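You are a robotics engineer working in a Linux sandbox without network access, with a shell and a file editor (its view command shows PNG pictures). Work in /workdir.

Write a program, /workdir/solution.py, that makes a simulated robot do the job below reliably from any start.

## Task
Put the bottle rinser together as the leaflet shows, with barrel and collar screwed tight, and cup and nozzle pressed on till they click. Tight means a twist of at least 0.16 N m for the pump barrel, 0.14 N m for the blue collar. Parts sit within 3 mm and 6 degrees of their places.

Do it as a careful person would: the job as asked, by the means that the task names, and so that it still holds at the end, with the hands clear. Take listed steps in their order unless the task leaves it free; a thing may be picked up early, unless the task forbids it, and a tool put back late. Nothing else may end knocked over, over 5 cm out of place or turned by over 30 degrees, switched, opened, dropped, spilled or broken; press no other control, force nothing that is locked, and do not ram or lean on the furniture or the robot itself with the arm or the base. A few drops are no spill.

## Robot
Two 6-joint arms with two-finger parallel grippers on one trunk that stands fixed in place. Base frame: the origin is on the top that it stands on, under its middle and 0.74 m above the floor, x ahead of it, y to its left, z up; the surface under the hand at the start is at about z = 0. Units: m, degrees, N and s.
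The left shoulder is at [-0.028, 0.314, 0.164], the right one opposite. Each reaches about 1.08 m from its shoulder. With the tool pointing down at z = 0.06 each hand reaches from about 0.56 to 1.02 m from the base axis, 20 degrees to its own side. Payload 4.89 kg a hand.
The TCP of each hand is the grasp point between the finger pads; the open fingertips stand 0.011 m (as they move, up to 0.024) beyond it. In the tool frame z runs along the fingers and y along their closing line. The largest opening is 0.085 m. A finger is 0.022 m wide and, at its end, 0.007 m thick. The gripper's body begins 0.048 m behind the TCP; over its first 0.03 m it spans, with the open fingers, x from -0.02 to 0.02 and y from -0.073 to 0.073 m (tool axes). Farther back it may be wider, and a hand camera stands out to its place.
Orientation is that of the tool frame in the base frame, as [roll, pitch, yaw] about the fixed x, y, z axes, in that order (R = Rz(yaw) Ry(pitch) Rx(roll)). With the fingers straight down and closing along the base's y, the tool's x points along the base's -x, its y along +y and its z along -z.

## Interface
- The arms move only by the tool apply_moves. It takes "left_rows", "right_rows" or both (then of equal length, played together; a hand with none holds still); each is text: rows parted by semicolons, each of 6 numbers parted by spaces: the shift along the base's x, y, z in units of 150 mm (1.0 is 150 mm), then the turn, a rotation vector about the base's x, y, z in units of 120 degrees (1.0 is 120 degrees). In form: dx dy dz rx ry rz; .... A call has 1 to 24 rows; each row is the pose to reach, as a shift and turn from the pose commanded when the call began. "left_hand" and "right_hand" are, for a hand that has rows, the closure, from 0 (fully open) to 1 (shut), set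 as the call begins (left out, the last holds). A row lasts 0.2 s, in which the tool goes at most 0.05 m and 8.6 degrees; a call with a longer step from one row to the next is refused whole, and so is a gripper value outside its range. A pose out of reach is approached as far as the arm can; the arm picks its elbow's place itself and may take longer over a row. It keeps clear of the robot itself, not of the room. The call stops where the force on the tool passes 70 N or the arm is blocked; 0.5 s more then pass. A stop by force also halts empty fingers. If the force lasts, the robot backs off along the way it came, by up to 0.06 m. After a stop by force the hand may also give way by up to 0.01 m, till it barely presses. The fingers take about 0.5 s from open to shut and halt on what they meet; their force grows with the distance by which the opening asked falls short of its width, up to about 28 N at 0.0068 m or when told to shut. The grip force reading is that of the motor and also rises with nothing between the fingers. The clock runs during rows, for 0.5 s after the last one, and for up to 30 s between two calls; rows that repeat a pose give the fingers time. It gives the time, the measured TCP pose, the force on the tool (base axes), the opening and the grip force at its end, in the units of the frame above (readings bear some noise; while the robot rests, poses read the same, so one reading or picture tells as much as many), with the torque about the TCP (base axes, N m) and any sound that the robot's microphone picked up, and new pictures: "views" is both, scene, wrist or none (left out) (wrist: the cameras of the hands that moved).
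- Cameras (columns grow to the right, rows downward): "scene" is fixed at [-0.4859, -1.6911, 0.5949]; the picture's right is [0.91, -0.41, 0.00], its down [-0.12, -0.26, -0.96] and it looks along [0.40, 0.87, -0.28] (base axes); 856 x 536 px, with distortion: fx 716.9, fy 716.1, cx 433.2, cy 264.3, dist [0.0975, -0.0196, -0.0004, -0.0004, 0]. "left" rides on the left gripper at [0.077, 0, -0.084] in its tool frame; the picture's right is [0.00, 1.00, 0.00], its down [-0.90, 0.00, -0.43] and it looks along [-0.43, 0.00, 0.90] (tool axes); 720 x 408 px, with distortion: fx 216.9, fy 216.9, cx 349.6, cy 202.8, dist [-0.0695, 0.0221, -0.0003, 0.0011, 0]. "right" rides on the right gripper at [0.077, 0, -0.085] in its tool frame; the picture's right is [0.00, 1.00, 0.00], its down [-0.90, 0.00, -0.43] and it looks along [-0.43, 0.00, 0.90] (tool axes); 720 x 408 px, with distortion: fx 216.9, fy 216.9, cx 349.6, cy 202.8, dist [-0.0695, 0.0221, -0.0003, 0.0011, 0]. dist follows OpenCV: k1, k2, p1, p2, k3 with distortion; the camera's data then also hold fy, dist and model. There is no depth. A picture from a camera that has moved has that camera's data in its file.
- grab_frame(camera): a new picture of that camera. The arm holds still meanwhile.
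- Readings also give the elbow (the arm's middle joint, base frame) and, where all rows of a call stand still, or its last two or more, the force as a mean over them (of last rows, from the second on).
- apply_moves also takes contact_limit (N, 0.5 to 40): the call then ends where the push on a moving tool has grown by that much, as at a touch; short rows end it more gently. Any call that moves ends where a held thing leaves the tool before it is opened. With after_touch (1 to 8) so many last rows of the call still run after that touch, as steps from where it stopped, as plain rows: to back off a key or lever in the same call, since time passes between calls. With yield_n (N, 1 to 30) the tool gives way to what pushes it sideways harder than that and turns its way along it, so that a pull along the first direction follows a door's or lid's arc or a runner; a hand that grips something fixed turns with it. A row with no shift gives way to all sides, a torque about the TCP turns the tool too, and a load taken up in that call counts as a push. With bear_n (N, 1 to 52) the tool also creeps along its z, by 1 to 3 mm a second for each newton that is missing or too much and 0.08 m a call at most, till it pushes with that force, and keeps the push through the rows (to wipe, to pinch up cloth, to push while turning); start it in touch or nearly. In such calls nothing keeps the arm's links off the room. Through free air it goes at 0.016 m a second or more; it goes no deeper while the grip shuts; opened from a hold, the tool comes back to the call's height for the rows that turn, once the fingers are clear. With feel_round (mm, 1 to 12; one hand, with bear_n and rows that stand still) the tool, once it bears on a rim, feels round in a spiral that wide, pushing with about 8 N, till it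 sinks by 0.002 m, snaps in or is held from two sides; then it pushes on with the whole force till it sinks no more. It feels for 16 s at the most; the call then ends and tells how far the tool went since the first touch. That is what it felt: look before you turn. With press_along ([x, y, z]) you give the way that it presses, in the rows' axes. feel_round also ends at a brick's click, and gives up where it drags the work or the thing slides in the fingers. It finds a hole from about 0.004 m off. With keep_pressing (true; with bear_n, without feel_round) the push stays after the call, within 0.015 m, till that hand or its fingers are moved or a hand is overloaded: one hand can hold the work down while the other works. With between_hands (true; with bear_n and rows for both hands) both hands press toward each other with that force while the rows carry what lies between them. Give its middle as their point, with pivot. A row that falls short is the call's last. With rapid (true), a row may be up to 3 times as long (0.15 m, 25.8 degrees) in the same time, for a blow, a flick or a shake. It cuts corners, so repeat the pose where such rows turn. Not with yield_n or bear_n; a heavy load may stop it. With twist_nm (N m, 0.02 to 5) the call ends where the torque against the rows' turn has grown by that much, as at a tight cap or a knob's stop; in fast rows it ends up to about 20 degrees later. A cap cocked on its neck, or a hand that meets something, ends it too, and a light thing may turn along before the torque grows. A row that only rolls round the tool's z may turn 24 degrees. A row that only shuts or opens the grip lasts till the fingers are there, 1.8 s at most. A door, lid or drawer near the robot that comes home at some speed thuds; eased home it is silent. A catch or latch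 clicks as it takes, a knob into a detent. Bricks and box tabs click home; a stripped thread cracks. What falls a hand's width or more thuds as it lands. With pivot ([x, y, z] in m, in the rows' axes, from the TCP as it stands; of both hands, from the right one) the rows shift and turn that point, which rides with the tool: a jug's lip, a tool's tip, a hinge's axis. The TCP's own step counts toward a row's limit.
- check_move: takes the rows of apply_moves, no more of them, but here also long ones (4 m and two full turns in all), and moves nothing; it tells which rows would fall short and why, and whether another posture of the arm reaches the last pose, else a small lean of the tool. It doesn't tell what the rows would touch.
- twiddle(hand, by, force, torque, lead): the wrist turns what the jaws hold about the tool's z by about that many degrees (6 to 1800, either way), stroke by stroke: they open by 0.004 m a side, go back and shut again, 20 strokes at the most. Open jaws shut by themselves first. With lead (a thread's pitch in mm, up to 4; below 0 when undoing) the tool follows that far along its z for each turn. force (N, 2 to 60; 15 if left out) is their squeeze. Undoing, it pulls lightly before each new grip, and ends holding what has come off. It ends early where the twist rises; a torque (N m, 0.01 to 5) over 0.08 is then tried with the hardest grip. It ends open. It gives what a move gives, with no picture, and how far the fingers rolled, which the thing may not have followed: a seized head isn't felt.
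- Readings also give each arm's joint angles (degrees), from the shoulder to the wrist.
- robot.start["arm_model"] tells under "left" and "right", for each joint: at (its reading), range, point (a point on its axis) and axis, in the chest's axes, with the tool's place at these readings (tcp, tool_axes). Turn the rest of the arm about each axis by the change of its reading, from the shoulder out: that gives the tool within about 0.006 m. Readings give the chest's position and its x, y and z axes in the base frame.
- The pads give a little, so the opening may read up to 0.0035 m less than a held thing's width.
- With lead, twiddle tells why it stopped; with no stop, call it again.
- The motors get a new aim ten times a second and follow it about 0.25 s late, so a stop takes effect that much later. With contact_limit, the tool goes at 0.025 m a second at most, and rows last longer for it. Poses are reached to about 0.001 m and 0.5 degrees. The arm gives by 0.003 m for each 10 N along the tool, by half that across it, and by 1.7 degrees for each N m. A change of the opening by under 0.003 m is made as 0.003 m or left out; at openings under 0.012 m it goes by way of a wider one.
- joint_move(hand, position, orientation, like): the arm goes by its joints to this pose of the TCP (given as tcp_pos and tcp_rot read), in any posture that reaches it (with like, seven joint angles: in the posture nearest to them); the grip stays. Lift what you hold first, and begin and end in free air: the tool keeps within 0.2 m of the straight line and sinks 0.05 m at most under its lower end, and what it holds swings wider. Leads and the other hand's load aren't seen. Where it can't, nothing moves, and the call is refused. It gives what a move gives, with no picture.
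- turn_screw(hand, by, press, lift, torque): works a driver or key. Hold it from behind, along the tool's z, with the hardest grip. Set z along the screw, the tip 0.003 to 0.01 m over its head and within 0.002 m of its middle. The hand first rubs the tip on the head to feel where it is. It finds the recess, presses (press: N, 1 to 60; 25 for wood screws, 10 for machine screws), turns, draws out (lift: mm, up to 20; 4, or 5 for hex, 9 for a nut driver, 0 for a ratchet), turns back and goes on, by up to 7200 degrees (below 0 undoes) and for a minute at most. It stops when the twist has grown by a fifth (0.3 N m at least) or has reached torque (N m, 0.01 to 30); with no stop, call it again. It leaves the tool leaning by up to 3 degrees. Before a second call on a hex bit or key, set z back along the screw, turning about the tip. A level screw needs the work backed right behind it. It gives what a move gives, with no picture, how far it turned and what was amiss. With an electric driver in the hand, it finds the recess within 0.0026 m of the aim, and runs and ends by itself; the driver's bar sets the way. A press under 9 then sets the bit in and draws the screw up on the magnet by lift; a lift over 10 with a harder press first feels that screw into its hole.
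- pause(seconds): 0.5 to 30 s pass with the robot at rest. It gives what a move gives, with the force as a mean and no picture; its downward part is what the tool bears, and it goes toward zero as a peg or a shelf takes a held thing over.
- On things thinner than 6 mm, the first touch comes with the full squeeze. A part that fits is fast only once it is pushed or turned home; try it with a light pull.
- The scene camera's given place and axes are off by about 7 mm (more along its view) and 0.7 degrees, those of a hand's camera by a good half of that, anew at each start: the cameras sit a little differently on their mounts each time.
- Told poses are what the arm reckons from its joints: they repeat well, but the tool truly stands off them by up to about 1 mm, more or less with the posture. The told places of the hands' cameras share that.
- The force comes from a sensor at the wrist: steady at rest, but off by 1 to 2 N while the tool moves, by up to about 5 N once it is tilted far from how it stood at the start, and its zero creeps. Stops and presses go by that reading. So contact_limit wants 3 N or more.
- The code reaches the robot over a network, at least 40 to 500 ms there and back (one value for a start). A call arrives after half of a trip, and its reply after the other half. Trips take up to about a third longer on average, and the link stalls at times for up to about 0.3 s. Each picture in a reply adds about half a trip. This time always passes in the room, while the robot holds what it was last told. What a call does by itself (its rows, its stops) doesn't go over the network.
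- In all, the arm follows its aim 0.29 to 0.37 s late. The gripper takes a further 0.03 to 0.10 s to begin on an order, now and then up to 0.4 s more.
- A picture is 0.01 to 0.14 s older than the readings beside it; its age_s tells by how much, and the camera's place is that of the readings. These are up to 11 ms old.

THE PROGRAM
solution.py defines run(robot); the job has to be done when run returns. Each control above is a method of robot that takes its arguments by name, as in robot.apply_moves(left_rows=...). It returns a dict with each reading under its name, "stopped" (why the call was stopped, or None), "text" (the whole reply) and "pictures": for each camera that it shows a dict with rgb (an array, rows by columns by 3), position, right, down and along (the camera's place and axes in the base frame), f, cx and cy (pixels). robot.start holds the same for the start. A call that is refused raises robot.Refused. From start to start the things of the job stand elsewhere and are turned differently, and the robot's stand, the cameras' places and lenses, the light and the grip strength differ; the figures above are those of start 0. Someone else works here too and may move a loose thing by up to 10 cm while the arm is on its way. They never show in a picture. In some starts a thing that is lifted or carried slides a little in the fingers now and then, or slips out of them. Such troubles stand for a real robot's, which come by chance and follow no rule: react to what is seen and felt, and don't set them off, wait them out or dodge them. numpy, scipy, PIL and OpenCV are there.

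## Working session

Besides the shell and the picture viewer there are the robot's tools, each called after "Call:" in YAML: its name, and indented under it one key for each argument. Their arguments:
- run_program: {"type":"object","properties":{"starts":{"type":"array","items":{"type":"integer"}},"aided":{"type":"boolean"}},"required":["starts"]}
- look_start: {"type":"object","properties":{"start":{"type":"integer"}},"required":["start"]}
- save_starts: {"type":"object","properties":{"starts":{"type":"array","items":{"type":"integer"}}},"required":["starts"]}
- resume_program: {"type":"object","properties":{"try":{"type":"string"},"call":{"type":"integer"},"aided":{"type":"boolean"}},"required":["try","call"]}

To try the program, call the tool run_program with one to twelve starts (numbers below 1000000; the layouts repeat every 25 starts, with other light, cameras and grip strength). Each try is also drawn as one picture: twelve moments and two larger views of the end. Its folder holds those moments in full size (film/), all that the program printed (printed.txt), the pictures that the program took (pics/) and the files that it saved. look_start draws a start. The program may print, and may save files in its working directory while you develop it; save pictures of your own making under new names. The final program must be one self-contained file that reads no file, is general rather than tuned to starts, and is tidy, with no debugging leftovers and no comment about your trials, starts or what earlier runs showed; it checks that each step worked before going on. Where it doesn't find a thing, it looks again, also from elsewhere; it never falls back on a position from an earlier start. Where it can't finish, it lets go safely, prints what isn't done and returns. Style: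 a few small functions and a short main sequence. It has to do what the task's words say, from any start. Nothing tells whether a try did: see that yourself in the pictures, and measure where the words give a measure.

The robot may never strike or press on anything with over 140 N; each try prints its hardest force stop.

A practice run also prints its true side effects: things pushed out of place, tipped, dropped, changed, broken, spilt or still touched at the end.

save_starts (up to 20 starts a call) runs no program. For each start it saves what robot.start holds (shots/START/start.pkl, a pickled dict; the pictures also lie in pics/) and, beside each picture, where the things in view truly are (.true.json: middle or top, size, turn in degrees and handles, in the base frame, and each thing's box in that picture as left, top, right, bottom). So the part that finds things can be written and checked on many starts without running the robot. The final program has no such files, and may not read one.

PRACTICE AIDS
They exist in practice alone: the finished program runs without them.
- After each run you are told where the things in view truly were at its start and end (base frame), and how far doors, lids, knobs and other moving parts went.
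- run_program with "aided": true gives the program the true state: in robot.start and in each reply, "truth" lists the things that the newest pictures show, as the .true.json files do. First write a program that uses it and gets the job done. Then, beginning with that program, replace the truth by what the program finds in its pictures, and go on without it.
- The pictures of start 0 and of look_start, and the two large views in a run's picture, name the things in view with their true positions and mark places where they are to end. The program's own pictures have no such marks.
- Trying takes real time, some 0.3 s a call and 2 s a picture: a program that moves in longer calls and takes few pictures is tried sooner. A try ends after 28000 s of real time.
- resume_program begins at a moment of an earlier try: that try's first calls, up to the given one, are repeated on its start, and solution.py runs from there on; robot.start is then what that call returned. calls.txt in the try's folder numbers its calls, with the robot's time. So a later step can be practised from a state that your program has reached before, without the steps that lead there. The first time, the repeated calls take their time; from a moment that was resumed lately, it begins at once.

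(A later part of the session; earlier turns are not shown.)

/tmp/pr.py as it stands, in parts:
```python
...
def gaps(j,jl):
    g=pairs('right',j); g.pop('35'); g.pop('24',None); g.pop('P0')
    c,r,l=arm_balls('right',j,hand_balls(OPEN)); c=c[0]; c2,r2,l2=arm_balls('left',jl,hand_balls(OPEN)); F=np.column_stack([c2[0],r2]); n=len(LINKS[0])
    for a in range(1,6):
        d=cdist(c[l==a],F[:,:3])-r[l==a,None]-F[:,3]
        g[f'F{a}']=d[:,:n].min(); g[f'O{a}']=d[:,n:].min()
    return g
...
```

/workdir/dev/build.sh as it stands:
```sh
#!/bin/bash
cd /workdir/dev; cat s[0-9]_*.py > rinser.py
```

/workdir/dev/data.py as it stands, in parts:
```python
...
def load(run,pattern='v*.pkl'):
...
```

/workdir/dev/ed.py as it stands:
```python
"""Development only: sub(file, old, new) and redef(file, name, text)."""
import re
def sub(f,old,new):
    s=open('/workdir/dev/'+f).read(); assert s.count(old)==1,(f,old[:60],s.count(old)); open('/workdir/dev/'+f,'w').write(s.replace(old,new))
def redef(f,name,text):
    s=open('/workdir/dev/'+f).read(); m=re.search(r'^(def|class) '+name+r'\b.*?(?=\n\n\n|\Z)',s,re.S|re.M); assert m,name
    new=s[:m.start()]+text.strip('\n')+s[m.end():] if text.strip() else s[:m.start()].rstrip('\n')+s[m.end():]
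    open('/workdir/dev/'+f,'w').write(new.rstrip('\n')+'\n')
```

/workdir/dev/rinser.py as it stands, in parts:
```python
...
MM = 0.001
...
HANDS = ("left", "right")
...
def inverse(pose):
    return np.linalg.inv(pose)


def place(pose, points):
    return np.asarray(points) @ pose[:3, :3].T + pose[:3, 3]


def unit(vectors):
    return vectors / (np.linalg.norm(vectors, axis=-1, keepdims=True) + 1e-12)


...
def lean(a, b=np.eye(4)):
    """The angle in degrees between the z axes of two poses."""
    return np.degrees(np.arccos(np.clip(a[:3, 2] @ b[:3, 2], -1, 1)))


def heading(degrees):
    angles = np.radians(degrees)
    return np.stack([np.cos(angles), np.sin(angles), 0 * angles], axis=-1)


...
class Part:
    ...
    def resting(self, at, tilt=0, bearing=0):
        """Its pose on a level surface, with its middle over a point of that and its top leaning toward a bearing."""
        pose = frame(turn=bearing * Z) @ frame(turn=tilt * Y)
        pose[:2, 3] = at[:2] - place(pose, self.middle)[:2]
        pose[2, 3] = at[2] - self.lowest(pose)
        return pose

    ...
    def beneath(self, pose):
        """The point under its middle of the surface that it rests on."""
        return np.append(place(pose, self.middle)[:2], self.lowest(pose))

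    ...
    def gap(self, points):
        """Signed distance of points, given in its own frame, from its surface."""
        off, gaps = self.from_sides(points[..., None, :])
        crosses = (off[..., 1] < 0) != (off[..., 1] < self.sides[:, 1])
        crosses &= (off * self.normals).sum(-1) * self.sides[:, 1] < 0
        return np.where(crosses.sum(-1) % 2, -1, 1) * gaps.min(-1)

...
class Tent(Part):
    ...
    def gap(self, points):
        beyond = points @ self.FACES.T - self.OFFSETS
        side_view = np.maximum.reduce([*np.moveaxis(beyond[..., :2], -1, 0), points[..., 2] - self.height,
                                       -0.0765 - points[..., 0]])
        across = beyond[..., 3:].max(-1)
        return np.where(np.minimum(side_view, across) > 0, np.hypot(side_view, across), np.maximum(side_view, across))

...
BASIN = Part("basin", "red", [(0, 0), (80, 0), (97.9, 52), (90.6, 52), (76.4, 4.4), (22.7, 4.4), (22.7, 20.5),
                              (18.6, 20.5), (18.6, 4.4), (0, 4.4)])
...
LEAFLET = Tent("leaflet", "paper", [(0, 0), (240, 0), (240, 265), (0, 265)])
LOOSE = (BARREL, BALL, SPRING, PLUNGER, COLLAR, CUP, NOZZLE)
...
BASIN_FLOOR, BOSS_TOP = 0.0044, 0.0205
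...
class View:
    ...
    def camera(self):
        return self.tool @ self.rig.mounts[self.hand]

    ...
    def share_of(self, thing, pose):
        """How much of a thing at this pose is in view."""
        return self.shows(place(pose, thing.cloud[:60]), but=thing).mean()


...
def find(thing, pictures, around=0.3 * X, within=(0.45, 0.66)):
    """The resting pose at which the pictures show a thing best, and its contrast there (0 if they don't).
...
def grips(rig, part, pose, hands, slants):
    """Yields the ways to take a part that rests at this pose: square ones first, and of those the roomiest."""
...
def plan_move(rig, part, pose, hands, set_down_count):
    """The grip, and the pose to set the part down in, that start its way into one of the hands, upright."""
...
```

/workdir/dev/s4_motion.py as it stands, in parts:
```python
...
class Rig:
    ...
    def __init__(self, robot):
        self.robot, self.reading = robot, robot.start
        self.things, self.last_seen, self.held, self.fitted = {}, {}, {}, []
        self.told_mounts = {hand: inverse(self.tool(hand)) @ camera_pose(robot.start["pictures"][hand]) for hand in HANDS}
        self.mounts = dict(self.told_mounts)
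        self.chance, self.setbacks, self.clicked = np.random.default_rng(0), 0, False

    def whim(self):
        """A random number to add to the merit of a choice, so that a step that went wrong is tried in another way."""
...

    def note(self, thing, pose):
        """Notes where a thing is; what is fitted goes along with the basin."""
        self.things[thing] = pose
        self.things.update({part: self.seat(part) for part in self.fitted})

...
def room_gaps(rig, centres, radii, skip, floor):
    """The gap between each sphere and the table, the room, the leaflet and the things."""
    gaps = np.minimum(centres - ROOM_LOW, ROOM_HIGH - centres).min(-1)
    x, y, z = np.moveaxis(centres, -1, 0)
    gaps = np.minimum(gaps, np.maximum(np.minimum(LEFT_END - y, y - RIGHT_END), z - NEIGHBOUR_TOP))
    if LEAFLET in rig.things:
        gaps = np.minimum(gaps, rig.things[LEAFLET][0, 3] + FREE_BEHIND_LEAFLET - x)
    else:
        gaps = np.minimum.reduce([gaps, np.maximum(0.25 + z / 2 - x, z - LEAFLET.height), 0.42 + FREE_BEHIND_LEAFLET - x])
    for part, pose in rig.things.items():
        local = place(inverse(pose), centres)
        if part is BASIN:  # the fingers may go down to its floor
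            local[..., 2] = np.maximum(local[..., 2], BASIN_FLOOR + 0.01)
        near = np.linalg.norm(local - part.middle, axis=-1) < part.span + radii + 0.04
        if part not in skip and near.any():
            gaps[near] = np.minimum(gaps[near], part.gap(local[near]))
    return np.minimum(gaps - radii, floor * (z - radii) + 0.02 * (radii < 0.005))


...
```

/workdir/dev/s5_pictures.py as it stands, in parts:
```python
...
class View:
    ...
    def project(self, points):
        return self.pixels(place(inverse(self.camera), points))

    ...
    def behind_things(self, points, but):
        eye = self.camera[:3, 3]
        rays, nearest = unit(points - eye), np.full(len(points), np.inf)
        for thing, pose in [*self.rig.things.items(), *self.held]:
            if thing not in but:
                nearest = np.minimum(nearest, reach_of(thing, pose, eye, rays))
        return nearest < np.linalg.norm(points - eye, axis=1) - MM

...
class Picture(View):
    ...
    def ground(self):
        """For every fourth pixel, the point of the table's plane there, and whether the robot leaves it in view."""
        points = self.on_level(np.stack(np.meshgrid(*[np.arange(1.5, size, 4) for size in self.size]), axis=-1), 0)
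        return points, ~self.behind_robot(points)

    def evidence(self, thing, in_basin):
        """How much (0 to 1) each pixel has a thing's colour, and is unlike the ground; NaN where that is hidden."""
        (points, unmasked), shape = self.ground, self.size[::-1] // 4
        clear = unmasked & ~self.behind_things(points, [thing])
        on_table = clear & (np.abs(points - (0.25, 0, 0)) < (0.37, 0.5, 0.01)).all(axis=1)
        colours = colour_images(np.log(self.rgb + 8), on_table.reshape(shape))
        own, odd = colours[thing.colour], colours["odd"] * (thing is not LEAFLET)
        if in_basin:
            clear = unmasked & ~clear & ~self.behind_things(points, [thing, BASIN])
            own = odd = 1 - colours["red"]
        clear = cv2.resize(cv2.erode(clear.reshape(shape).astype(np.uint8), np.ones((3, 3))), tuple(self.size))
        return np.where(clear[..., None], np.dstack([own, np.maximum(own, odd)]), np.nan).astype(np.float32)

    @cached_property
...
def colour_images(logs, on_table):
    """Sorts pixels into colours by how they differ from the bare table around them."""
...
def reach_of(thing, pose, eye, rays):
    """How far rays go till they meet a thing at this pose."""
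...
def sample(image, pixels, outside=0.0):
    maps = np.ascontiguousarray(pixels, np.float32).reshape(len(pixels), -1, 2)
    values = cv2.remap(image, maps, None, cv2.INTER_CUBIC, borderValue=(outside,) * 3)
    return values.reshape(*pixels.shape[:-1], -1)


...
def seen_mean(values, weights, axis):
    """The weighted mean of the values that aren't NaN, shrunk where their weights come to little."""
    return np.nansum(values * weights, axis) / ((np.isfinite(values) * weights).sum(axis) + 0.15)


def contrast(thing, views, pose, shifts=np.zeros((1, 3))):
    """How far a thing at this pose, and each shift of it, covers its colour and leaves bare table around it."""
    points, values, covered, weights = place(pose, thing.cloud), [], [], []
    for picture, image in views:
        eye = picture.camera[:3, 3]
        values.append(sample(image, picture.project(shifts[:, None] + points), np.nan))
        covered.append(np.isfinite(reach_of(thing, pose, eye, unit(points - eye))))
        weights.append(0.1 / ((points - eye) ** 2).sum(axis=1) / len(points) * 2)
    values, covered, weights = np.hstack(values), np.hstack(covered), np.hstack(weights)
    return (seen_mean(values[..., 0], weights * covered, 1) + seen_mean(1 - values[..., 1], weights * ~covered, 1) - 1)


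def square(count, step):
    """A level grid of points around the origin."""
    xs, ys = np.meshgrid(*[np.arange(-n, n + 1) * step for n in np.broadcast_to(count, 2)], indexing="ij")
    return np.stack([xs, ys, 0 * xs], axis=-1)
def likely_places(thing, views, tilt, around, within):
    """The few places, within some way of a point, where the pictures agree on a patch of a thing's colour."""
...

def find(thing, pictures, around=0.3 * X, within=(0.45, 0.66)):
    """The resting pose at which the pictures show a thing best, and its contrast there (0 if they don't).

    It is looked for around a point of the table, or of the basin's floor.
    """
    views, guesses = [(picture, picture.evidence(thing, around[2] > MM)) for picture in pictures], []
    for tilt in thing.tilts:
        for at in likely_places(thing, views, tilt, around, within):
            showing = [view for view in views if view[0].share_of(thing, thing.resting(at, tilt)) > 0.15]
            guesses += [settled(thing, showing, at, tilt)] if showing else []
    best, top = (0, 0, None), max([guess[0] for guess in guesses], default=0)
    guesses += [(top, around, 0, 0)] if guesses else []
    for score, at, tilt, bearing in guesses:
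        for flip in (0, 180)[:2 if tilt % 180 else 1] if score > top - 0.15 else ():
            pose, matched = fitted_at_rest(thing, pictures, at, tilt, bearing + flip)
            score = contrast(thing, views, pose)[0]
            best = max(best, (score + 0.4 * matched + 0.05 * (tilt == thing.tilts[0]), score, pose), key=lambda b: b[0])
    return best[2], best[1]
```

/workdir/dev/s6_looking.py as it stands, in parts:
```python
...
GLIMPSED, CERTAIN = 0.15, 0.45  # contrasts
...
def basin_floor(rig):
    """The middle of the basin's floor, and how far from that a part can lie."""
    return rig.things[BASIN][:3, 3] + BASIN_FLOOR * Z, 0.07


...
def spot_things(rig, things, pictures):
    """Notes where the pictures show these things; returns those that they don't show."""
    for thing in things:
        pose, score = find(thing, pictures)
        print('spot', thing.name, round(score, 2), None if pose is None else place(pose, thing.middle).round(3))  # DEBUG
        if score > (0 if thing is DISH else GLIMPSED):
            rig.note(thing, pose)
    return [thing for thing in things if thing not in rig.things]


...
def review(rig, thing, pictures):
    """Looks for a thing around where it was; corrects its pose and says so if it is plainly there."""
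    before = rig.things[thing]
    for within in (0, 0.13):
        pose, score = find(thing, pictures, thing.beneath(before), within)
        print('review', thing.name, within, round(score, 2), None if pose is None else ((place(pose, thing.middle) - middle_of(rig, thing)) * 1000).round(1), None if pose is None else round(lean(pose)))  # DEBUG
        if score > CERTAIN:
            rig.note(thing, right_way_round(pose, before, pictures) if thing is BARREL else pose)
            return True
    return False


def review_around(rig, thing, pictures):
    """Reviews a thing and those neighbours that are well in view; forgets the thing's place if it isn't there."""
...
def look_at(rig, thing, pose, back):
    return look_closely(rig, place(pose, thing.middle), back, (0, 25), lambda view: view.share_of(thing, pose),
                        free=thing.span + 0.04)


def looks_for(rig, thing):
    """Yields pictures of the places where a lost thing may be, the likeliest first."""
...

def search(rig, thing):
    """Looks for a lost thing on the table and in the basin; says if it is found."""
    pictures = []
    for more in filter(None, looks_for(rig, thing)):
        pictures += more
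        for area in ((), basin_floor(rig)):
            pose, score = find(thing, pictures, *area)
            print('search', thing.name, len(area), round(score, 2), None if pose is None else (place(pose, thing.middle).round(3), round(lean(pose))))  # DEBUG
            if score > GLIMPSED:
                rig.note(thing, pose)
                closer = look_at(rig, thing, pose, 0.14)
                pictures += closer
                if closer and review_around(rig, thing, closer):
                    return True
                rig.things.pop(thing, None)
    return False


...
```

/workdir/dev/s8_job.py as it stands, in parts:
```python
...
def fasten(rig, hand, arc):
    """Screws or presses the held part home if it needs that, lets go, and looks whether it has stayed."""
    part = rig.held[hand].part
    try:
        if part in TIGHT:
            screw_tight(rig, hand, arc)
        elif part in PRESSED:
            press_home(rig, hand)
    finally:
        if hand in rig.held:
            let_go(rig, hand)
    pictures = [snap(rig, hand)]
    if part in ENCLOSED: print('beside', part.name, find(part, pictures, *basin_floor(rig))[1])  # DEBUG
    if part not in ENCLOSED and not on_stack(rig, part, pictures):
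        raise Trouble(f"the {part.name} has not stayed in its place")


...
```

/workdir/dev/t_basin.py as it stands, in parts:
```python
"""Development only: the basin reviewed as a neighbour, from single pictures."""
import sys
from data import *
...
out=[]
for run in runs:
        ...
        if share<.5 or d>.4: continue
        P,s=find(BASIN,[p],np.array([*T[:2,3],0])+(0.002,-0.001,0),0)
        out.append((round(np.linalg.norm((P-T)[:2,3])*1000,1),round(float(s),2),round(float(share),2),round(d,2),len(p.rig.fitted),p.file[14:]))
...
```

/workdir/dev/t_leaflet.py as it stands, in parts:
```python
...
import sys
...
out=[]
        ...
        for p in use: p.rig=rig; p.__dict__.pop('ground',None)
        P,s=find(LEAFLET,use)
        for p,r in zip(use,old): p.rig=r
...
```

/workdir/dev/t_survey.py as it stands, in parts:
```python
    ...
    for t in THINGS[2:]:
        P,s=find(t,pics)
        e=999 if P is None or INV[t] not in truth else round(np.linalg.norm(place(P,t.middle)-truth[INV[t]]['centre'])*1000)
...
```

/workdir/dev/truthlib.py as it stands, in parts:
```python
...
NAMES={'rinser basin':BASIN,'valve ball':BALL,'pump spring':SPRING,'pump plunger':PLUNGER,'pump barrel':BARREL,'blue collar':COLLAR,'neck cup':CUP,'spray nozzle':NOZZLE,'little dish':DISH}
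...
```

```bash
cd /workdir/dev; cat t_plan.py; cat sabotage.py; cat world.py | head -150
```

```text
"""Development only: can a fallen part be got back?"""
import sys,time,world
from rinser import *
where=sys.argv[1]; N=int(sys.argv[2]); rng=np.random.default_rng(1)
only=sys.argv[3:] 
for k,part in enumerate(LOOSE):
    if only and part.name not in only: continue
    for tilt in part.tilts:
        res=[]; t=time.time()
        for n in range(N):
            w=world.World(int(rng.integers(25))); rig=Rig(w); rig.things={p:P for p,P in w.poses.items() if p not in (BARREL,NOZZLE)}
            rig.fitted=list(LOOSE[:k]); rig.note(BASIN,rig.things[BASIN]); rig.things.pop(part,None)
            for _ in range(1000):
                if where=='basin': at=basin_floor(rig)[0]+heading(rng.uniform(0,360))*rng.uniform(.02,.07)
                else: at=rig.things[BASIN][:3,3]+heading(rng.uniform(0,360))*rng.uniform(.1,.3)
                P=part.resting(at,tilt,rng.uniform(0,360))
                pts=place(P,np.vstack([r*heading(np.arange(0,360,20))+z*Z for r,z in part.profile]))
                if at[0]>.1 and min(th.gap(place(inverse(Q),pts)).min() for th,Q in rig.things.items())>-.0003: break
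            else: res.append('x'); continue
            hands=[h for h in HANDS if len(free_arc(rig,h,part))>7]; rig.things[part]=P
            res.append(next((str(c) for c in range(3) if plan_move(rig,part,P,hands,c)),'-'))
        print(where,part.name,tilt,''.join(res),f'{(time.time()-t)/N:.1f}s',flush=True)
"""Development only: lets parts fall on purpose, to practise getting them back."""
import sys,os
sys.path.insert(0,'/workdir/dev')
import rinser as M
from rinser import *
from rec import logged
_init=M.Rig.__init__
def init(s,robot): _init(s,robot); robot.rig=s
M.Rig.__init__=init
def slot():
    for k in range(100):
        try: os.close(os.open(f'/workdir/dev/slots/{k}',os.O_CREAT|os.O_EXCL)); return k
        except FileExistsError: pass
    return 0
PLAN={}
rng=np.random.default_rng()
_line_up=M.line_up
def drop(rig,hand,poses):
    g=rig.held[hand]
    M.play(rig,hand,poses,**{f'{hand}_hand':float(1-(g.width+.007)/OPEN)})
    M.set_width(rig,hand,0)
    print('SABOTAGE: still held')
def line_up(rig,hand):
    g=rig.held[hand]; mode=PLAN.pop(g.part,None)
    if mode: print('SABOTAGE',g.part.name,mode)
    if mode=='table':
        for spot in M.free_spots(rig,g.part):
            for b in rng.permutation(np.arange(0,360,45)):
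                tool=M.aimed(spot*(1,1,0)+(0,0,.09+g.part.height*.6),rng.uniform(0,25),b,0)
                j=M.joints_for(hand,tool)
                if M.clearance(rig,hand,j,rig.carried(hand))[0]>.03:
                    M.go(rig,hand,tool); drop(rig,hand,[tool]*3)
    arc=_line_up(rig,hand)
    if mode=='basin':
        for b in rng.permutation(np.arange(0,360,30)):
            tool=shifted(rig.tool(hand),heading(b)*rng.uniform(.045,.06))
            if M.clearance(rig,hand,M.joints_for(hand,tool),rig.carried(hand))[0]>.01:
                M.glide(rig,hand,tool); break
    if mode: drop(rig,hand,[rig.tool(hand)]*3)
    return arc
M.line_up=line_up
def plan(k):
    first=[1,2,3,4,5,6,0,2,5,6,3,4][k%12]
    for i,p in enumerate(LOOSE): PLAN[p]='basin' if i==first else ('axis','table')[(i+k)%2]
def work(robot):
    k=slot(); plan(k); print('slot',k,os.getcwd(),{p.name:m for p,m in PLAN.items()})
    M.run(robot)
def run(robot): logged(work,robot)
"""Development only: a toy world for dry runs (no pictures: find() answers from the truth)."""
import os, pickle, sys, time, numpy as np, rinser as M, layouts, truthlib
from fake import Fake
from rinser import *
class World(Fake):
    def __init__(s,start):
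        Fake.__init__(s,start); s.poses={}; s.held={}; s.turned={}; s.tag=''; s.pics=0
        for n,t in s.things.items():
            if n=='leaflet': s.poses[LEAFLET]=truthlib.true_leaflet(t)
            elif n in truthlib.NAMES:
                p=truthlib.NAMES[n]
                s.poses[p]=p.resting(np.array(t['centre'])*(1,1,0),p.tilts[0],t['yaw']+((85+180*(start//25%2)) if p is BARREL else 0)) if p in(BARREL,NOZZLE) else p.resting(np.array(t['centre'])*(1,1,0))
    def tool(s,h):
        T=frame(s.state[h+'_tcp_pos']); T[:3,:3]=Rotation.from_euler('xyz',s.state[h+'_tcp_rot'],degrees=True).as_matrix(); return T
    def apply_moves(s,**kw):
        h='left' if 'left_rows' in kw else 'right'; T0=s.tool(h); w0=s.state[h+'_width']
        d=Fake.apply_moves(s,**kw); T=s.tool(h); d[h+'_ft_torque']=[0,0,0]
        if h+'_hand' in kw:
            if kw[h+'_hand']==1:
                for p in LOOSE:
                    if p in s.poses and p.gap(place(inverse(s.poses[p]),place(T,np.array([[0,.001,.015],[0,p.waists[0,0]-.001,.018],[0,0,.008]])))).min()<.004 and (np.linalg.norm(s.poses[p][:2,3]-s.poses[BASIN][:2,3])>.01 or p is getattr(s,'last',None)):
                        ih=inverse(T)@s.poses[p]; a=ih[:3,2]; c=place(ih,place(inverse(ih),.008*Z)*Z); ih=frame(c*(1,0,1),np.degrees(np.cross(a,unit(a*(1,0,1)))*1.02))@shifted(ih,-c) if .9>abs(a[1])>.1 else ih
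                        s.held[h]=p,ih; d[h+'_width']=p.height if abs(s.held[h][1][1,2])>.9 else 2*min(p.waists,key=lambda w:abs(w[1]-place(inverse(s.held[h][1]),.008*Z)[2]))[0]; s.last=p
            elif h in s.held: s.held.pop(h)
        if h in s.held:
            p,ih=s.held[h]; dz=0; P=T@ih
            over=np.linalg.norm(P[:2,3]-s.poses[BASIN][:2,3])<.005
            low=(p.profile@(abs(np.hypot(*P[:2,2])),-P[2,2])).max()
            if 'bear_n' in kw and over:
                if p in TIGHT:
                    s.turned[p]=s.turned.get(p,0)-turn_between(T0,T)[2]
                    if s.turned[p]>1080: d['stopped']='twist' if 'twist_nm' in kw else None; d[h+'_ft_torque']=[0,0,0 if 'twist_nm' in kw else .6]
                    dz=SEATS[p]+.009*max(0,1-s.turned[p]/1080)-P[2,3]
                elif kw['bear_n']>20: d['text']='heard: snap'; dz=SEATS[p]-P[2,3]
            elif 'contact_limit' in kw:
                floor=(ENGAGED[p] if p not in(BALL,SPRING) else .011) if over else low
                if P[2,3]<floor: dz=floor-P[2,3]; d['stopped']='touch'
            d[h+'_tcp_pos'][2]+=dz; s.poses[p]=s.tool(h)@ih
        if 'views' in kw: s.pics+=1; d=dict(d,pictures=s.start['pictures'])
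        return d
def patch(w):
    def find(thing,pictures,around=.3*X,within=(.45,.66)):
        P=w.poses.get(thing)
        if P is None or around[2]>.001: return None,0
        m=place(P,thing.middle)
        if (np.abs(m[:2]-around[:2])>np.array(within)+.01).any() or not any(p.shows(place(P,thing.cloud[:20]),thing).mean()>.5 for p in pictures): return None,0
        if thing is not LEAFLET: P=thing.resting(m*(1,1,0),min(thing.tilts,key=lambda t:abs(t-lean(P))),np.degrees(np.arctan2(P[1,2],P[0,2])) if lean(P)>1 else 0)
        return (flipped(P) if thing is BARREL and os.environ.get('BLIND') and lean(P)>45 else P),.7
    M.find=find; M.fit=lambda thing,pics,model,spread,reaches=0:(np.zeros(len(spread)),1.0 if pics else 0); M.right_way_round=lambda pose,before,pictures:(pose if lean(pose,w.poses[BARREL])<90 else flipped(pose)) if max(facing(p,q) for p in pictures for q in (pose,flipped(pose)))>(.85 if os.environ.get('BLIND') else .65) else (pose if lean(pose,before)<90 else flipped(pose))
if __name__=='__main__':
    import io,contextlib,traceback
    for st in map(int,sys.argv[2:]):
        w=World(st); patch(w); t=time.time(); buf=io.StringIO()
        with contextlib.redirect_stdout(buf):
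            try: M.run(w)
            except Exception: traceback.print_exc(file=buf)
        out=buf.getvalue(); open(f'/tmp/dry{st}.txt','w').write(out)
        print(st,'sim',w.state['t'],'calls',w.calls,'pics',w.pics,'cpu',round(time.time()-t),'moves',out.count('move '))
        print(''.join('   '+l+'\n' for l in out.split('\n') if sys.argv[1]=='v' or any(k in l for k in('Trying','Stopped','Error','fake','File'))),end='',flush=True)
```

```bash
cd /workdir/dev; export OMP_NUM_THREADS=1; python - <<'E'
from ed import *
sub('s4_motion.py','''            gaps[near] = np.minimum(gaps[near], part.gap(local[near]))
''','''            gaps[near] = np.minimum(gaps[near], part.gap(local[near]) + rig.leeway * (part in (BASIN, *rig.fitted)))
''')
sub('s4_motion.py','''        self.chance, self.setbacks, self.clicked = np.random.default_rng(0), 0, False
''','''        self.chance, self.setbacks, self.clicked = np.random.default_rng(0), 0, False
        self.leeway = 0  # how far the fingers may push the basin aside to get at a part
''')
s=open('t_plan.py').read()
s=s.replace("""                else: at=rig""","""                elif where=='against': at=rig.things[BASIN][:3,3]+heading(rng.uniform(0,360))*rng.uniform(.085,.115)
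                else: at=rig""")
s=s.replace("""if at[0]>.1 and min(th.gap(place(inverse(Q),pts)).min() for th,Q in rig.things.items())>-.0003: break""","""if at[0]>.1 and min(th.gap(place(inverse(Q),pts)).min() for th,Q in rig.things.items())>-.0003 and (where!='against' or BASIN.gap(place(inverse(rig.things[BASIN]),pts)).min()<.002): break""")
s=s.replace("""np.vstack([r*heading(np.arange(0,360,20))+z*Z for r,z in part.profile])""","""np.vstack([r*heading(np.arange(0,360,20))+z*Z for c,sd in zip(part.corners,part.sides) for r,z in c+np.linspace(0,1,6)[:,None]*sd])""")
s=s.replace("""            res.append(next((str(c) for c in range(3) if plan_move(rig,part,P,hands,c)),'-'))""","""            for lw in (0,4,8,12,None):
                if lw is None: res.append('-'); break
                rig.leeway=lw*MM
                if next(grips(rig,part,P,HANDS,(0,10,20,33,45,55)),None): res.append(str(lw//4)); break""")
open('t_plan2.py','w').write(s)
E
./build.sh; (timeout 560 python t_plan2.py against 12 > /tmp/l0 & timeout 560 python t_plan2.py basin 12 > /tmp/l1; wait); cat /tmp/l0 /tmp/l1
```

```text
against barrel 90 111111111111 0.7s
against barrel 0 000000000000 1.0s
against barrel 180 000000000000 0.6s
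against ball 0 000000000000 0.7s
against spring 0 001010101010 0.9s
against spring 90 010102001000 0.4s
against plunger 0 111111111211 1.3s
against plunger 98 100000100001 0.4s
against collar 0 000000000000 0.8s
against collar 90 000000000000 0.3s
against collar 180 100000001000 0.8s
against cup 0 xxxxxxxxxxxx 4.2s
against cup 67 010100300021 0.3s
against cup 180 000000000000 0.8s
against nozzle 94.2 100100000020 0.4s
against nozzle 0 211211221211 1.7s
basin barrel 90 212221323222 1.0s
basin barrel 0 000000000000 0.8s
basin barrel 180 000000000000 0.5s
basin ball 0 020000200001 1.1s
basin spring 0 000000000000 0.8s
basin spring 90 202223211223 1.1s
basin plunger 0 000000000000 0.8s
basin plunger 98 212320102221 0.9s
basin collar 0 121111211111 1.9s
basin collar 90 011111202101 0.4s
basin collar 180 222221222222 2.5s
basin cup 0 110101001110 1.4s
basin cup 67 223320323131 0.8s
basin cup 180 x00000000000 1.2s
basin nozzle 94.2 332333323333 1.8s
basin nozzle 0 000300010100 1.4s
```

```bash
cd /workdir/runs; for r in 014_start64 015_start59 019_start71 019_start74 015_start52 015_start53 015_start56 015_start57 015_start61 015_start63 015_start65 015_start66 015_start67; do awk -v r=$r '/_hand.: 1.0/{last=$0} /SABOTAGE/{sab=NR} /left the tool/{ if (NR-sab>8) {print r; print substr(last,1,120); print substr($0,1,200)} }' $r/log.txt; done; grep -h "slid in" 01[459]_*/log.txt | sort | uniq -c
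```

```text
014_start64
      #70 t=168.3 r {'right_hand': 1.0} pos=[0.4217, -0.1717, 0.0299] rot=[-179.8, 33.0, -70.8] F=[0.2, -0.1, 0.3] T=[0.
      #73 t=175.1 r {} pos=[0.4313, 0.0467, 0.1424] rot=[132.2, -17.1, -172.2] F=[-0.2, -0.3, -0.3] T=[0.16, 0.0, -0.04] w=0.0 ['heard: thud'] stopped in row 19 (right hand): the held thing left the t
014_start64
      #70 t=168.3 r {'right_hand': 1.0} pos=[0.4217, -0.1717, 0.0299] rot=[-179.8, 33.0, -70.8] F=[0.2, -0.1, 0.3] T=[0.
Trying again: the right arm did not arrive: stopped in row 19 (right hand): the held thing left the tool; the commanded pose is now the measured one.
014_start64
      #90 t=207.8 r {'right_hand': 1.0} pos=[0.452, 0.165, 0.0287] rot=[179.8, 33.0, -107.1] F=[0.7, -1.3, 0.1] T=[0.17,
      #93 t=215.5 r {} pos=[0.3779, 0.1713, 0.1857] rot=[160.7, -55.4, 142.0] F=[-0.7, 0.1, -0.3] T=[0.17, -0.02, -0.1] w=0.0 ['heard: thud'] stopped in row 24 (right hand): the held thing left the to
014_start64
      #90 t=207.8 r {'right_hand': 1.0} pos=[0.452, 0.165, 0.0287] rot=[179.8, 33.0, -107.1] F=[0.7, -1.3, 0.1] T=[0.17,
Trying again: the right arm did not arrive: stopped in row 24 (right hand): the held thing left the tool; the commanded pose is now the measured one.
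015_start59
      #71 t=185.2 r {'right_hand': 1.0} pos=[0.3552, -0.1725, 0.0275] rot=[-179.9, -45.2, -119.8] F=[-1.6, -0.2, 1.6] T=
      #72 t=186.8 r {} pos=[0.3551, -0.1733, 0.0774] rot=[-179.9, -45.1, -119.8] F=[-1.7, -0.8, 0.3] T=[0.12, -0.19, 0.11] w=0.0  stopped in row 4 (right hand): the held thing left the tool; the comma
019_start71
      #331 t=751.5 r {'right_hand': 1.0} pos=[0.3285, -0.1036, 0.0273] rot=[-179.7, -45.2, 88.9] F=[-0.5, -1.1, -0.2] T=
      #334 t=759.6 r {} pos=[0.3335, -0.0414, 0.1503] rot=[174.9, 52.2, -87.0] F=[-1.0, -1.1, -1.4] T=[0.27, -0.07, -0.11] w=0.0 ['heard: thud'] stopped in row 4 (right hand): the held thing left the 
019_start74
      #316 t=755.2 r {'right_hand': 1.0} pos=[0.3284, 0.3417, 0.0683] rot=[179.8, -0.3, 165.0] F=[-1.6, 1.6, 0.4] T=[-0.
      #317 t=756.4 r {} pos=[0.3282, 0.3417, 0.1179] rot=[179.7, -0.2, 165.0] F=[-1.3, 1.3, 0.2] T=[-0.17, -0.19, -0.01] w=0.0  stopped in row 4 (right hand): the held thing left the tool; the command
      4 Trying again: the barrel has slid in the fingers.
      2 Trying again: the nozzle has slid in the fingers.
      2 Trying again: the plunger has slid in the fingers.
      2 Trying again: the spring has slid in the fingers.
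```

```bash
cd /workdir/dev; export OMP_NUM_THREADS=1; mkdir -p bak8; cp s[0-9]_*.py bak8/
cat > t_review.py <<'E'
"""Development only: find() on recorded close pictures of the part at hand, against the truth."""
import sys
from data import *
N={t.name:t for t in THINGS}; INV={v:k for k,v in NAMES.items()}
runs=sorted(glob.glob('/workdir/runs/01[59]_*'))[int(sys.argv[1])::int(sys.argv[2])]; out=[]
for run in runs:
    rig,pics=load(run); seen={}
    for p in pics[22:]:
        part=N.get(p.tag); t=p.fresh.get(INV.get(part))
        if not t or p.rig.held or part in p.rig.fitted or t['centre'][2]>.05: continue
        c=np.array(t['centre']); r=np.linalg.norm(c[:2]-p.rig.things[BASIN][:2,3]); d=np.linalg.norm(p.camera[:3,3]-c)
        key=(part,tuple(c.round(2))); 
        if d>.3 or r<.015 or seen.get(key,0)>=(1 if r>.16 else 3) or p.share_of(part,part.resting(c*(1,1,0)+(r<.08)*BASIN_FLOOR*Z))<.4: continue
        seen[key]=seen.get(key,0)+1; row=[]
        for within,off in ((0,(.002,-.002,0)),(.13,(.03,.04,0))):
            P,s=find(part,[p],c*(1,1,0)+off+(r<.08)*BASIN_FLOOR*Z,within)
            row+=[round(float(s),2),999 if P is None else round(np.linalg.norm(place(P,part.middle)-c)*1000)]
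        out.append((p.file[18:],round(r,3),t['tilt'],*row))
pickle.dump(out,open(sys.argv[3],'wb'))
E
(timeout 570 python t_review.py 0 2 /tmp/r0_old.pkl & timeout 570 python t_review.py 1 2 /tmp/r1_old.pkl; wait); python - <<'E'
import pickle,numpy as np
o=sum((pickle.load(open(f'/tmp/r{k}_old.pkl','rb')) for k in (0,1)),[]); print(len(o))
for x in o:
    if x[3]<.47 or x[4]>3 or x[5]<.47 or x[6]>3: print(*x)
E
```

```text
260
start59/v035_l_barrel.pkl 0.325 90 0.5 26 0.57 1
start66/v023_r_nozzle.pkl 0.407 95 0.57 2 0.48 11
start68/v025_r_nozzle.pkl 0.086 95 0.03 2 0.0 999
start68/v026_r_nozzle.pkl 0.086 95 -0.06 74 0.0 999
start70/v027_l_barrel.pkl 0.23 90 0.5 1 0.4 47
start74/v049_l_barrel.pkl 0.146 90 0.55 4 0.6 1
start74/v050_l_barrel.pkl 0.146 90 0.68 0 0.67 18
start74/v094_l_spring.pkl 0.221 0 0.65 25 0.68 25
start76/v035_l_barrel.pkl 0.192 0 0.53 6 0.53 6
start76/v073_r_spring.pkl 0.057 0 0.44 25 0.39 2
start78/v023_l_nozzle.pkl 0.214 95 0.55 8 0.52 9
start78/v031_l_barrel.pkl 0.226 90 0.49 23 0.43 50
start78/v035_l_barrel.pkl 0.185 0 0.25 36 0.32 32
start78/v079_l_plunger.pkl 0.053 0 0.38 1 0.38 1
start78/v094_l_cup.pkl 0.211 67 0.74 6 0.74 1
start52/v025_r_barrel.pkl 0.181 90 0.37 18 0.38 31
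start56/v029_l_barrel.pkl 0.449 90 0.7 11 0.66 1
start61/v030_r_barrel.pkl 0.279 90 0.57 4 0.57 4
start65/v026_r_nozzle.pkl 0.343 95 0.79 1 0.52 10
start69/v027_r_barrel.pkl 0.274 90 0.43 21 0.31 60
start69/v071_r_spring.pkl 0.427 0 0.54 1 0.61 7
start69/v075_r_spring.pkl 0.057 0 0.45 3 0.43 4
start71/v031_r_barrel.pkl 0.221 0 0.46 1 0.46 1
start71/v086_l_plunger.pkl 0.203 0 0.41 1 0.5 18
start73/v023_r_nozzle.pkl 0.374 95 0.81 1 0.55 12
start73/v027_r_barrel.pkl 0.357 90 0.44 1 0.45 1
start73/v030_l_barrel.pkl 0.221 0 0.53 38 0.53 38
start73/v076_l_plunger.pkl 0.268 98 0.76 1 0.59 44
start73/v080_l_plunger.pkl 0.267 0 0.27 1 0.37 41
start75/v029_r_nozzle.pkl 0.298 95 0.56 8 0.57 8
start75/v060_l_barrel.pkl 0.447 0 0.43 41 0.36 1
start75/v140_r_spring.pkl 0.515 0 0.58 26 0.35 6
start77/v026_r_barrel.pkl 0.185 90 0.43 44 0.42 1
start77/v030_r_barrel.pkl 0.348 0 0.43 4 0.43 4
start77/v068_r_ball.pkl 0.045 1 -0.2 2 -0.19 2
start79/v028_r_nozzle.pkl 0.212 94 0.7 1 0.5 18
start79/v037_r_barrel.pkl 0.431 90 0.63 1 0.46 30
start79/v144_r_spring.pkl 0.274 90 0.56 4 0.56 3
start79/v152_r_spring.pkl 0.237 0 0.66 27 0.66 27
start79/v238_l_nozzle.pkl 0.047 0 0.26 1 0.26 1
```

```bash
cd /workdir/dev; export OMP_NUM_THREADS=1; python - <<'E'
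from ed import *
# --- evidence
sub('s5_pictures.py','''    def evidence(self, thing, in_basin):
        """How much (0 to 1) each pixel has a thing's colour, and is unlike the ground; NaN where that is hidden."""
        (points, unmasked), shape = self.ground, self.size[::-1] // 4
        clear = unmasked & ~self.behind_things(points, [thing])
        on_table = clear & (np.abs(points - (0.25, 0, 0)) < (0.37, 0.5, 0.01)).all(axis=1)
        colours = colour_images(np.log(self.rgb + 8), on_table.reshape(shape))
        own, odd = colours[thing.colour], colours["odd"] * (thing is not LEAFLET)
        if in_basin:
            clear = unmasked & ~clear & ~self.behind_things(points, [thing, BASIN])
            own = odd = 1 - colours["red"]
        clear = cv2.resize(cv2.erode(clear.reshape(shape).astype(np.uint8), np.ones((3, 3))), tuple(self.size))
        return np.where(clear[..., None], np.dstack([own, np.maximum(own, odd)]), np.nan).astype(np.float32)
''','''    def inner(self, cells):
        """A mask of the pixels that lie well within these cells of the ground."""
        cells = cells.reshape(self.size[::-1] // 4).astype(np.uint8)
        return cv2.resize(cv2.erode(cells, np.ones((3, 3))), tuple(self.size))

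    def evidence(self, thing):
        """How much (0 to 1) each pixel has a thing's colour, and is unlike the ground; NaN where that is hidden."""
        points, unmasked = self.ground
        clear = unmasked & ~self.behind_things(points, [thing])
        on_table = clear & (np.abs(points - (0.25, 0, 0)) < (0.37, 0.5, 0.01)).all(axis=1)
        colours = colour_images(np.log(self.rgb + 8), on_table.reshape(self.size[::-1] // 4))
        own, odd = colours[thing.colour], colours["odd"] * (thing is not LEAFLET)
        if thing in LOOSE and thing.colour != BASIN.colour:  # it also stands out against the basin
            basin = unmasked & ~clear & ~self.behind_things(points, [thing, BASIN])
            own = np.maximum(own, self.inner(basin) * (1 - colours["red"]))
            odd = odd * np.maximum(self.inner(~basin), 1 - colours["red"])
            clear |= basin
        return np.where(self.inner(clear)[..., None], np.dstack([own, np.maximum(own, odd)]), np.nan).astype(np.float32)
''')
redef('s5_pictures.py','contrast','''
def contrast(thing, views, pose, shifts=np.zeros((1, 3))):
    """How far a thing at this pose, and each shift of it, covers its colour and leaves bare ground around it."""
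    points, values, covered, weights = place(pose, thing.cloud), [], [], []
    for picture, image in views:
        eye, basin = picture.camera[:3, 3], picture.rig.things.get(BASIN) if thing in LOOSE else None
        rays = unit(points - eye)
        reach = reach_of(thing, pose, eye, rays)
        hidden = basin is not None and np.isfinite(reach) & (reach_of(BASIN, basin, eye, rays) < reach - 3 * MM)
        values.append(sample(image, picture.project(shifts[:, None] + points), np.nan))
        covered.append(np.isfinite(reach))
        weights.append(np.where(hidden, 0, 0.2 / len(points) / ((points - eye) ** 2).sum(axis=1)))
    values, covered, weights = np.hstack(values), np.hstack(covered), np.hstack(weights)
    return seen_mean(values[..., 0], weights * covered, 1) + seen_mean(1 - values[..., 1], weights * ~covered, 1) - 1
''')
sub('s5_pictures.py','''    """The resting pose at which the pictures show a thing best, and its contrast there (0 if they don't).

    It is looked for around a point of the table, or of the basin's floor.
    """
    views, guesses = [(picture, picture.evidence(thing, around[2] > MM)) for picture in pictures], []
    for tilt in thing.tilts:
        for at in likely_places(thing, views, tilt, around, within):
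''','''    """The resting pose, around a place, at which the pictures show a thing best, and its contrast (0 if they don't)."""
    views, guesses = [(picture, picture.evidence(thing)) for picture in pictures], []
    for tilt in thing.tilts:
        for at in likely_places(thing, views, tilt, around, within):
            at = rig.surface(at) if thing in LOOSE else at
''')
sub('s5_pictures.py','def find(thing, pictures,','def find(rig, thing, pictures,')
sub('s4_motion.py','''    def note(self, thing, pose):''','''    def surface(self, at):
        """The point of the table, or of the basin's floor, under or over a place."""
        return np.append(at[:2], BASIN_FLOOR * (np.linalg.norm(at[:2] - self.things[BASIN][:2, 3]) < 0.08))

    def note(self, thing, pose):''')
redef('s6_looking.py','basin_floor','')
sub('s6_looking.py','pose, score = find(thing, pictures)\n','pose, score = find(rig, thing, pictures)\n')
sub('s6_looking.py','find(thing, pictures, thing.beneath(before), within)','find(rig, thing, pictures, thing.beneath(before), within)')
redef('s6_looking.py','search','''
def search(rig, thing):
    """Looks for a lost thing on the table and in the basin; says if it is found."""
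    pictures = []
    for more in filter(None, looks_for(rig, thing)):
        pictures += more
        pose, score = find(rig, thing, pictures)
        print('search', thing.name, round(score, 2), None if pose is None else (place(pose, thing.middle).round(3), round(lean(pose))))  # DEBUG
        if score > GLIMPSED:
            rig.note(thing, pose)
            closer = look_at(rig, thing, pose, 0.14)
            pictures += closer
            if closer and review_around(rig, thing, closer):
                return True
            rig.things.pop(thing, None)
    return False
''')
sub('s8_job.py',"print('beside', part.name, find(part, pictures, *basin_floor(rig))[1])","print('beside', part.name, find(rig, part, pictures, rig.things[BASIN][:3, 3], 0.13)[1])")
E
./build.sh; sed -i 's/find(part,\[p\]/find(p.rig,part,[p]/' t_review.py; sed -i 's/find(LEAFLET,/find(rig,LEAFLET,/; s/find(t,pics)/find(rig,t,pics)/' t_survey.py t_leaflet.py; sed -i 's/find(BASIN,/find(p.rig,BASIN,/' t_basin.py; sed -i 's/def find(thing,pictures/def find(rig,thing,pictures/; s/if P is None or around\[2\]>.001/if P is None/' world.py
cat > /tmp/cmp.py <<'E'
import pickle,numpy as np,sys
o=sum((pickle.load(open(f'/tmp/r{k}_{sys.argv[1]}.pkl','rb')) for k in (0,1)),[]); n=sum((pickle.load(open(f'/tmp/r{k}_{sys.argv[2]}.pkl','rb')) for k in (0,1)),[]); print(len(o),len(n))
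bad=lambda x:(x[3]<.45 or x[4]>3.5)+(x[5]<.45 or x[6]>3.5)
print(sum(map(bad,o)),sum(map(bad,n)),np.mean([x[3] for x in o]),np.mean([x[3] for x in n]))
for x,y in zip(o,n):
    if bad(x)!=bad(y) or abs(x[3]-y[3])>.12: print(*x,'->',*y[3:])
E
(timeout 570 python t_review.py 0 2 /tmp/r0_new.pkl & timeout 570 python t_review.py 1 2 /tmp/r1_new.pkl; wait); python /tmp/cmp.py old new
```

```text
260 260
62 58 0.6927692307692308 0.6990000000000001
start68/v025_r_nozzle.pkl 0.086 95 0.03 2 0.0 999 -> 0.52 2 0.52 2
start68/v026_r_nozzle.pkl 0.086 95 -0.06 74 0.0 999 -> 0.4 5 0.54 8
start74/v049_l_barrel.pkl 0.146 90 0.55 4 0.6 1 -> 0.65 1 0.65 1
start74/v050_l_barrel.pkl 0.146 90 0.68 0 0.67 18 -> 0.7 17 0.58 40
start75/v060_l_barrel.pkl 0.447 0 0.43 41 0.36 1 -> 0.47 1 0.43 7
start79/v238_l_nozzle.pkl 0.047 0 0.26 1 0.26 1 -> 0.58 1 0.56 25
```

```bash
cd /workdir/dev; export OMP_NUM_THREADS=1; cat > t_search.py <<'E'
"""Development only: the global search on the recorded pictures of searches."""
import sys,re
from data import *
N={t.name:t for t in THINGS}; INV={v:k for k,v in NAMES.items()}
for run in sorted(glob.glob('/workdir/runs/019_*'))[int(sys.argv[1])::int(sys.argv[2])]:
    rig,pics=load(run); byn={int(os.path.basename(p.file)[1:4]):p for p in pics}; cur=[]; done={}; prev=None
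    for l in open(run+'/log.txt'):
        m=re.match(r'\s+\[v(\d+)',l)
        if m: cur.append(byn[int(m[1])]); continue
        if l.startswith('      '): continue
        m=re.match(r'search (\w+) 0 (\S+)',l)
        if m and cur:
            part=N[m[1]]; t=cur[-1].truth[INV[part]]; c=np.array(t['centre']); key=(part,tuple(c.round(2)))
            r=np.linalg.norm(c[:2]-cur[-1].rig.things[BASIN][:2,3]); done[key]=done.get(key,0)+1
            if done[key]<=3 and (r<.14 or part in ENCLOSED):
                P,s=find(cur[-1].rig,part,cur)
                print(run[-2:],part.name,len(cur),'fresh' if any(INV[part] in p.fresh for p in cur) else 'unseen',f'r={r:.3f} z={c[2]} tilt={t["tilt"]} old={m[2]} new={s:.2f}',None if P is None else (round(np.linalg.norm(place(P,part.middle)-c)*1000),round(lean(P))),flush=True)
        elif not l.startswith('search'): cur=[]
E
(timeout 570 python t_search.py 0 2 > /tmp/l0 & timeout 570 python t_search.py 1 2 > /tmp/l1; wait); cat /tmp/l0 /tmp/l1 | awk '{print}' | grep -v "new=0.00 None" | cut -c1-110
```

```text
68 nozzle 1 fresh r=0.084 z=0.009 tilt=95 old=0 new=0.16 (1, 94)
68 nozzle 4 fresh r=0.084 z=0.009 tilt=95 old=0 new=0.13 (26, 0)
68 nozzle 12 fresh r=0.084 z=0.009 tilt=95 old=-0.08 new=0.18 (27, 0)
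70 ball 1 fresh r=0.340 z=0.008 tilt=23 old=0.53 new=0.53 (1, 0)
70 spring 1 fresh r=0.000 z=0.041 tilt=0 old=0 new=0.13 (146, 90)
70 spring 4 fresh r=0.000 z=0.041 tilt=0 old=0 new=-0.06 (392, 90)
70 spring 12 fresh r=0.000 z=0.041 tilt=0 old=0.2 new=-0.04 (478, 0)
70 plunger 1 fresh r=0.053 z=0.046 tilt=0 old=0 new=0.55 (1, 0)
70 nozzle 3 fresh r=0.018 z=0.168 tilt=48 old=0.07 new=0.07 (244, 94)
70 nozzle 11 fresh r=0.018 z=0.168 tilt=48 old=0.0 new=0.01 (172, 94)
70 nozzle 17 fresh r=0.018 z=0.168 tilt=48 old=0.0 new=0.01 (172, 94)
72 ball 1 fresh r=0.212 z=0.008 tilt=9 old=0.56 new=0.56 (1, 0)
72 spring 1 fresh r=0.001 z=0.041 tilt=0 old=0.07 new=0.15 (262, 90)
72 spring 4 fresh r=0.001 z=0.041 tilt=0 old=0.26 new=0.33 (256, 90)
72 spring 8 fresh r=0.001 z=0.041 tilt=0 old=0.27 new=0.22 (195, 0)
74 ball 3 fresh r=0.000 z=0.019 tilt=2 old=0 new=0.02 (68, 0)
74 ball 11 fresh r=0.000 z=0.019 tilt=2 old=0 new=0.04 (68, 0)
74 ball 17 fresh r=0.000 z=0.019 tilt=2 old=0 new=0.04 (69, 0)
74 spring 1 fresh r=0.503 z=0.012 tilt=90 old=0.33 new=0.45 (1, 90)
74 spring 1 fresh r=0.242 z=0.03 tilt=0 old=0.42 new=0.50 (1, 0)
76 ball 3 fresh r=0.000 z=0.019 tilt=1 old=0 new=0.01 (69, 0)
76 ball 11 fresh r=0.000 z=0.019 tilt=1 old=0 new=-0.01 (74, 0)
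76 ball 17 fresh r=0.000 z=0.019 tilt=1 old=0 new=0.02 (71, 0)
76 spring 1 fresh r=0.057 z=0.035 tilt=0 old=-0.01 new=0.47 (3, 0)
76 spring 3 fresh r=0.057 z=0.035 tilt=0 old=0.21 new=0.57 (3, 0)
78 ball 1 fresh r=0.202 z=0.008 tilt=4 old=0.53 new=0.53 (1, 0)
78 spring 12 fresh r=0.002 z=0.041 tilt=0 old=-0.03 new=0.02 (107, 0)
78 plunger 1 fresh r=0.053 z=0.046 tilt=0 old=0 new=0.33 (1, 0)
78 nozzle 3 fresh r=0.018 z=0.169 tilt=47 old=0.04 new=0.04 (240, 94)
78 nozzle 11 fresh r=0.018 z=0.169 tilt=47 old=0.02 new=0.04 (174, 94)
78 nozzle 17 fresh r=0.018 z=0.169 tilt=47 old=0.02 new=0.02 (173, 94)
69 ball 3 fresh r=0.001 z=0.019 tilt=1 old=0 new=-0.03 (75, 0)
69 ball 11 fresh r=0.001 z=0.019 tilt=1 old=0 new=0.00 (71, 0)
69 ball 17 fresh r=0.001 z=0.019 tilt=1 old=0 new=-0.00 (68, 0)
69 spring 1 fresh r=0.057 z=0.035 tilt=0 old=0.02 new=0.29 (3, 0)
69 spring 3 fresh r=0.057 z=0.035 tilt=0 old=0.22 new=0.54 (2, 0)
71 barrel 1 fresh r=0.051 z=0.048 tilt=0 old=0 new=0.39 (2, 180)
71 ball 1 fresh r=0.208 z=0.008 tilt=32 old=0.57 new=0.57 (1, 0)
71 spring 1 fresh r=0.000 z=0.041 tilt=0 old=0 new=0.03 (100, 0)
71 spring 12 fresh r=0.000 z=0.041 tilt=0 old=-0.07 new=0.17 (104, 90)
73 ball 1 fresh r=0.214 z=0.008 tilt=28 old=0.55 new=0.55 (1, 0)
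73 spring 1 fresh r=0.001 z=0.041 tilt=0 old=0 new=0.17 (145, 90)
73 spring 4 fresh r=0.001 z=0.041 tilt=0 old=0.04 new=0.28 (213, 90)
73 spring 12 fresh r=0.001 z=0.041 tilt=0 old=0.23 new=0.22 (278, 90)
73 cup 12 fresh r=0.050 z=0.026 tilt=67 old=-0.06 new=-0.04 (162, 0)
75 ball 3 fresh r=0.000 z=0.019 tilt=3 old=0 new=0.01 (69, 0)
75 ball 11 fresh r=0.000 z=0.019 tilt=3 old=0 new=0.01 (67, 0)
75 ball 17 fresh r=0.000 z=0.019 tilt=3 old=0 new=0.02 (70, 0)
75 spring 1 fresh r=0.231 z=0.03 tilt=0 old=0.36 new=0.34 (2, 0)
75 spring 3 fresh r=0.231 z=0.03 tilt=0 old=0.39 new=0.36 (3, 0)
75 spring 8 fresh r=0.231 z=0.03 tilt=0 old=0.43 new=0.53 (3, 0)
75 spring 1 fresh r=0.424 z=0.012 tilt=90 old=0.37 new=0.33 (1, 90)
75 spring 1 fresh r=0.515 z=0.03 tilt=0 old=0.28 new=0.40 (2, 0)
75 collar 1 fresh r=0.052 z=0.015 tilt=0 old=0 new=0.50 (1, 0)
77 ball 1 fresh r=0.046 z=0.013 tilt=1 old=0 new=0.54 (1, 0)
77 ball 1 fresh r=0.039 z=0.013 tilt=1 old=0 new=0.13 (1, 0)
77 ball 4 fresh r=0.039 z=0.013 tilt=1 old=0 new=0.51 (1, 0)
79 ball 3 fresh r=0.000 z=0.019 tilt=1 old=0 new=-0.02 (68, 0)
79 ball 11 fresh r=0.000 z=0.019 tilt=1 old=0 new=0.01 (68, 0)
79 ball 17 fresh r=0.000 z=0.019 tilt=1 old=0 new=-0.01 (69, 0)
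79 spring 1 fresh r=0.388 z=0.03 tilt=0 old=0.34 new=0.32 (1, 0)
79 spring 3 fresh r=0.388 z=0.03 tilt=0 old=0.45 new=0.37 (1, 0)
79 spring 8 fresh r=0.388 z=0.03 tilt=0 old=0.45 new=0.39 (2, 0)
79 spring 1 fresh r=0.274 z=0.012 tilt=90 old=0.11 new=0.30 (30, 0)
79 spring 4 fresh r=0.274 z=0.012 tilt=90 old=0.4 new=0.52 (1, 90)
79 spring 1 fresh r=0.237 z=0.03 tilt=0 old=0.25 new=0.37 (2, 0)
79 spring 3 fresh r=0.237 z=0.03 tilt=0 old=0.35 new=0.57 (2, 0)
79 spring 8 fresh r=0.237 z=0.03 tilt=0 old=0.37 new=0.54 (1, 0)
79 nozzle 1 fresh r=0.047 z=0.031 tilt=0 old=0 new=0.53 (1, 0)
```

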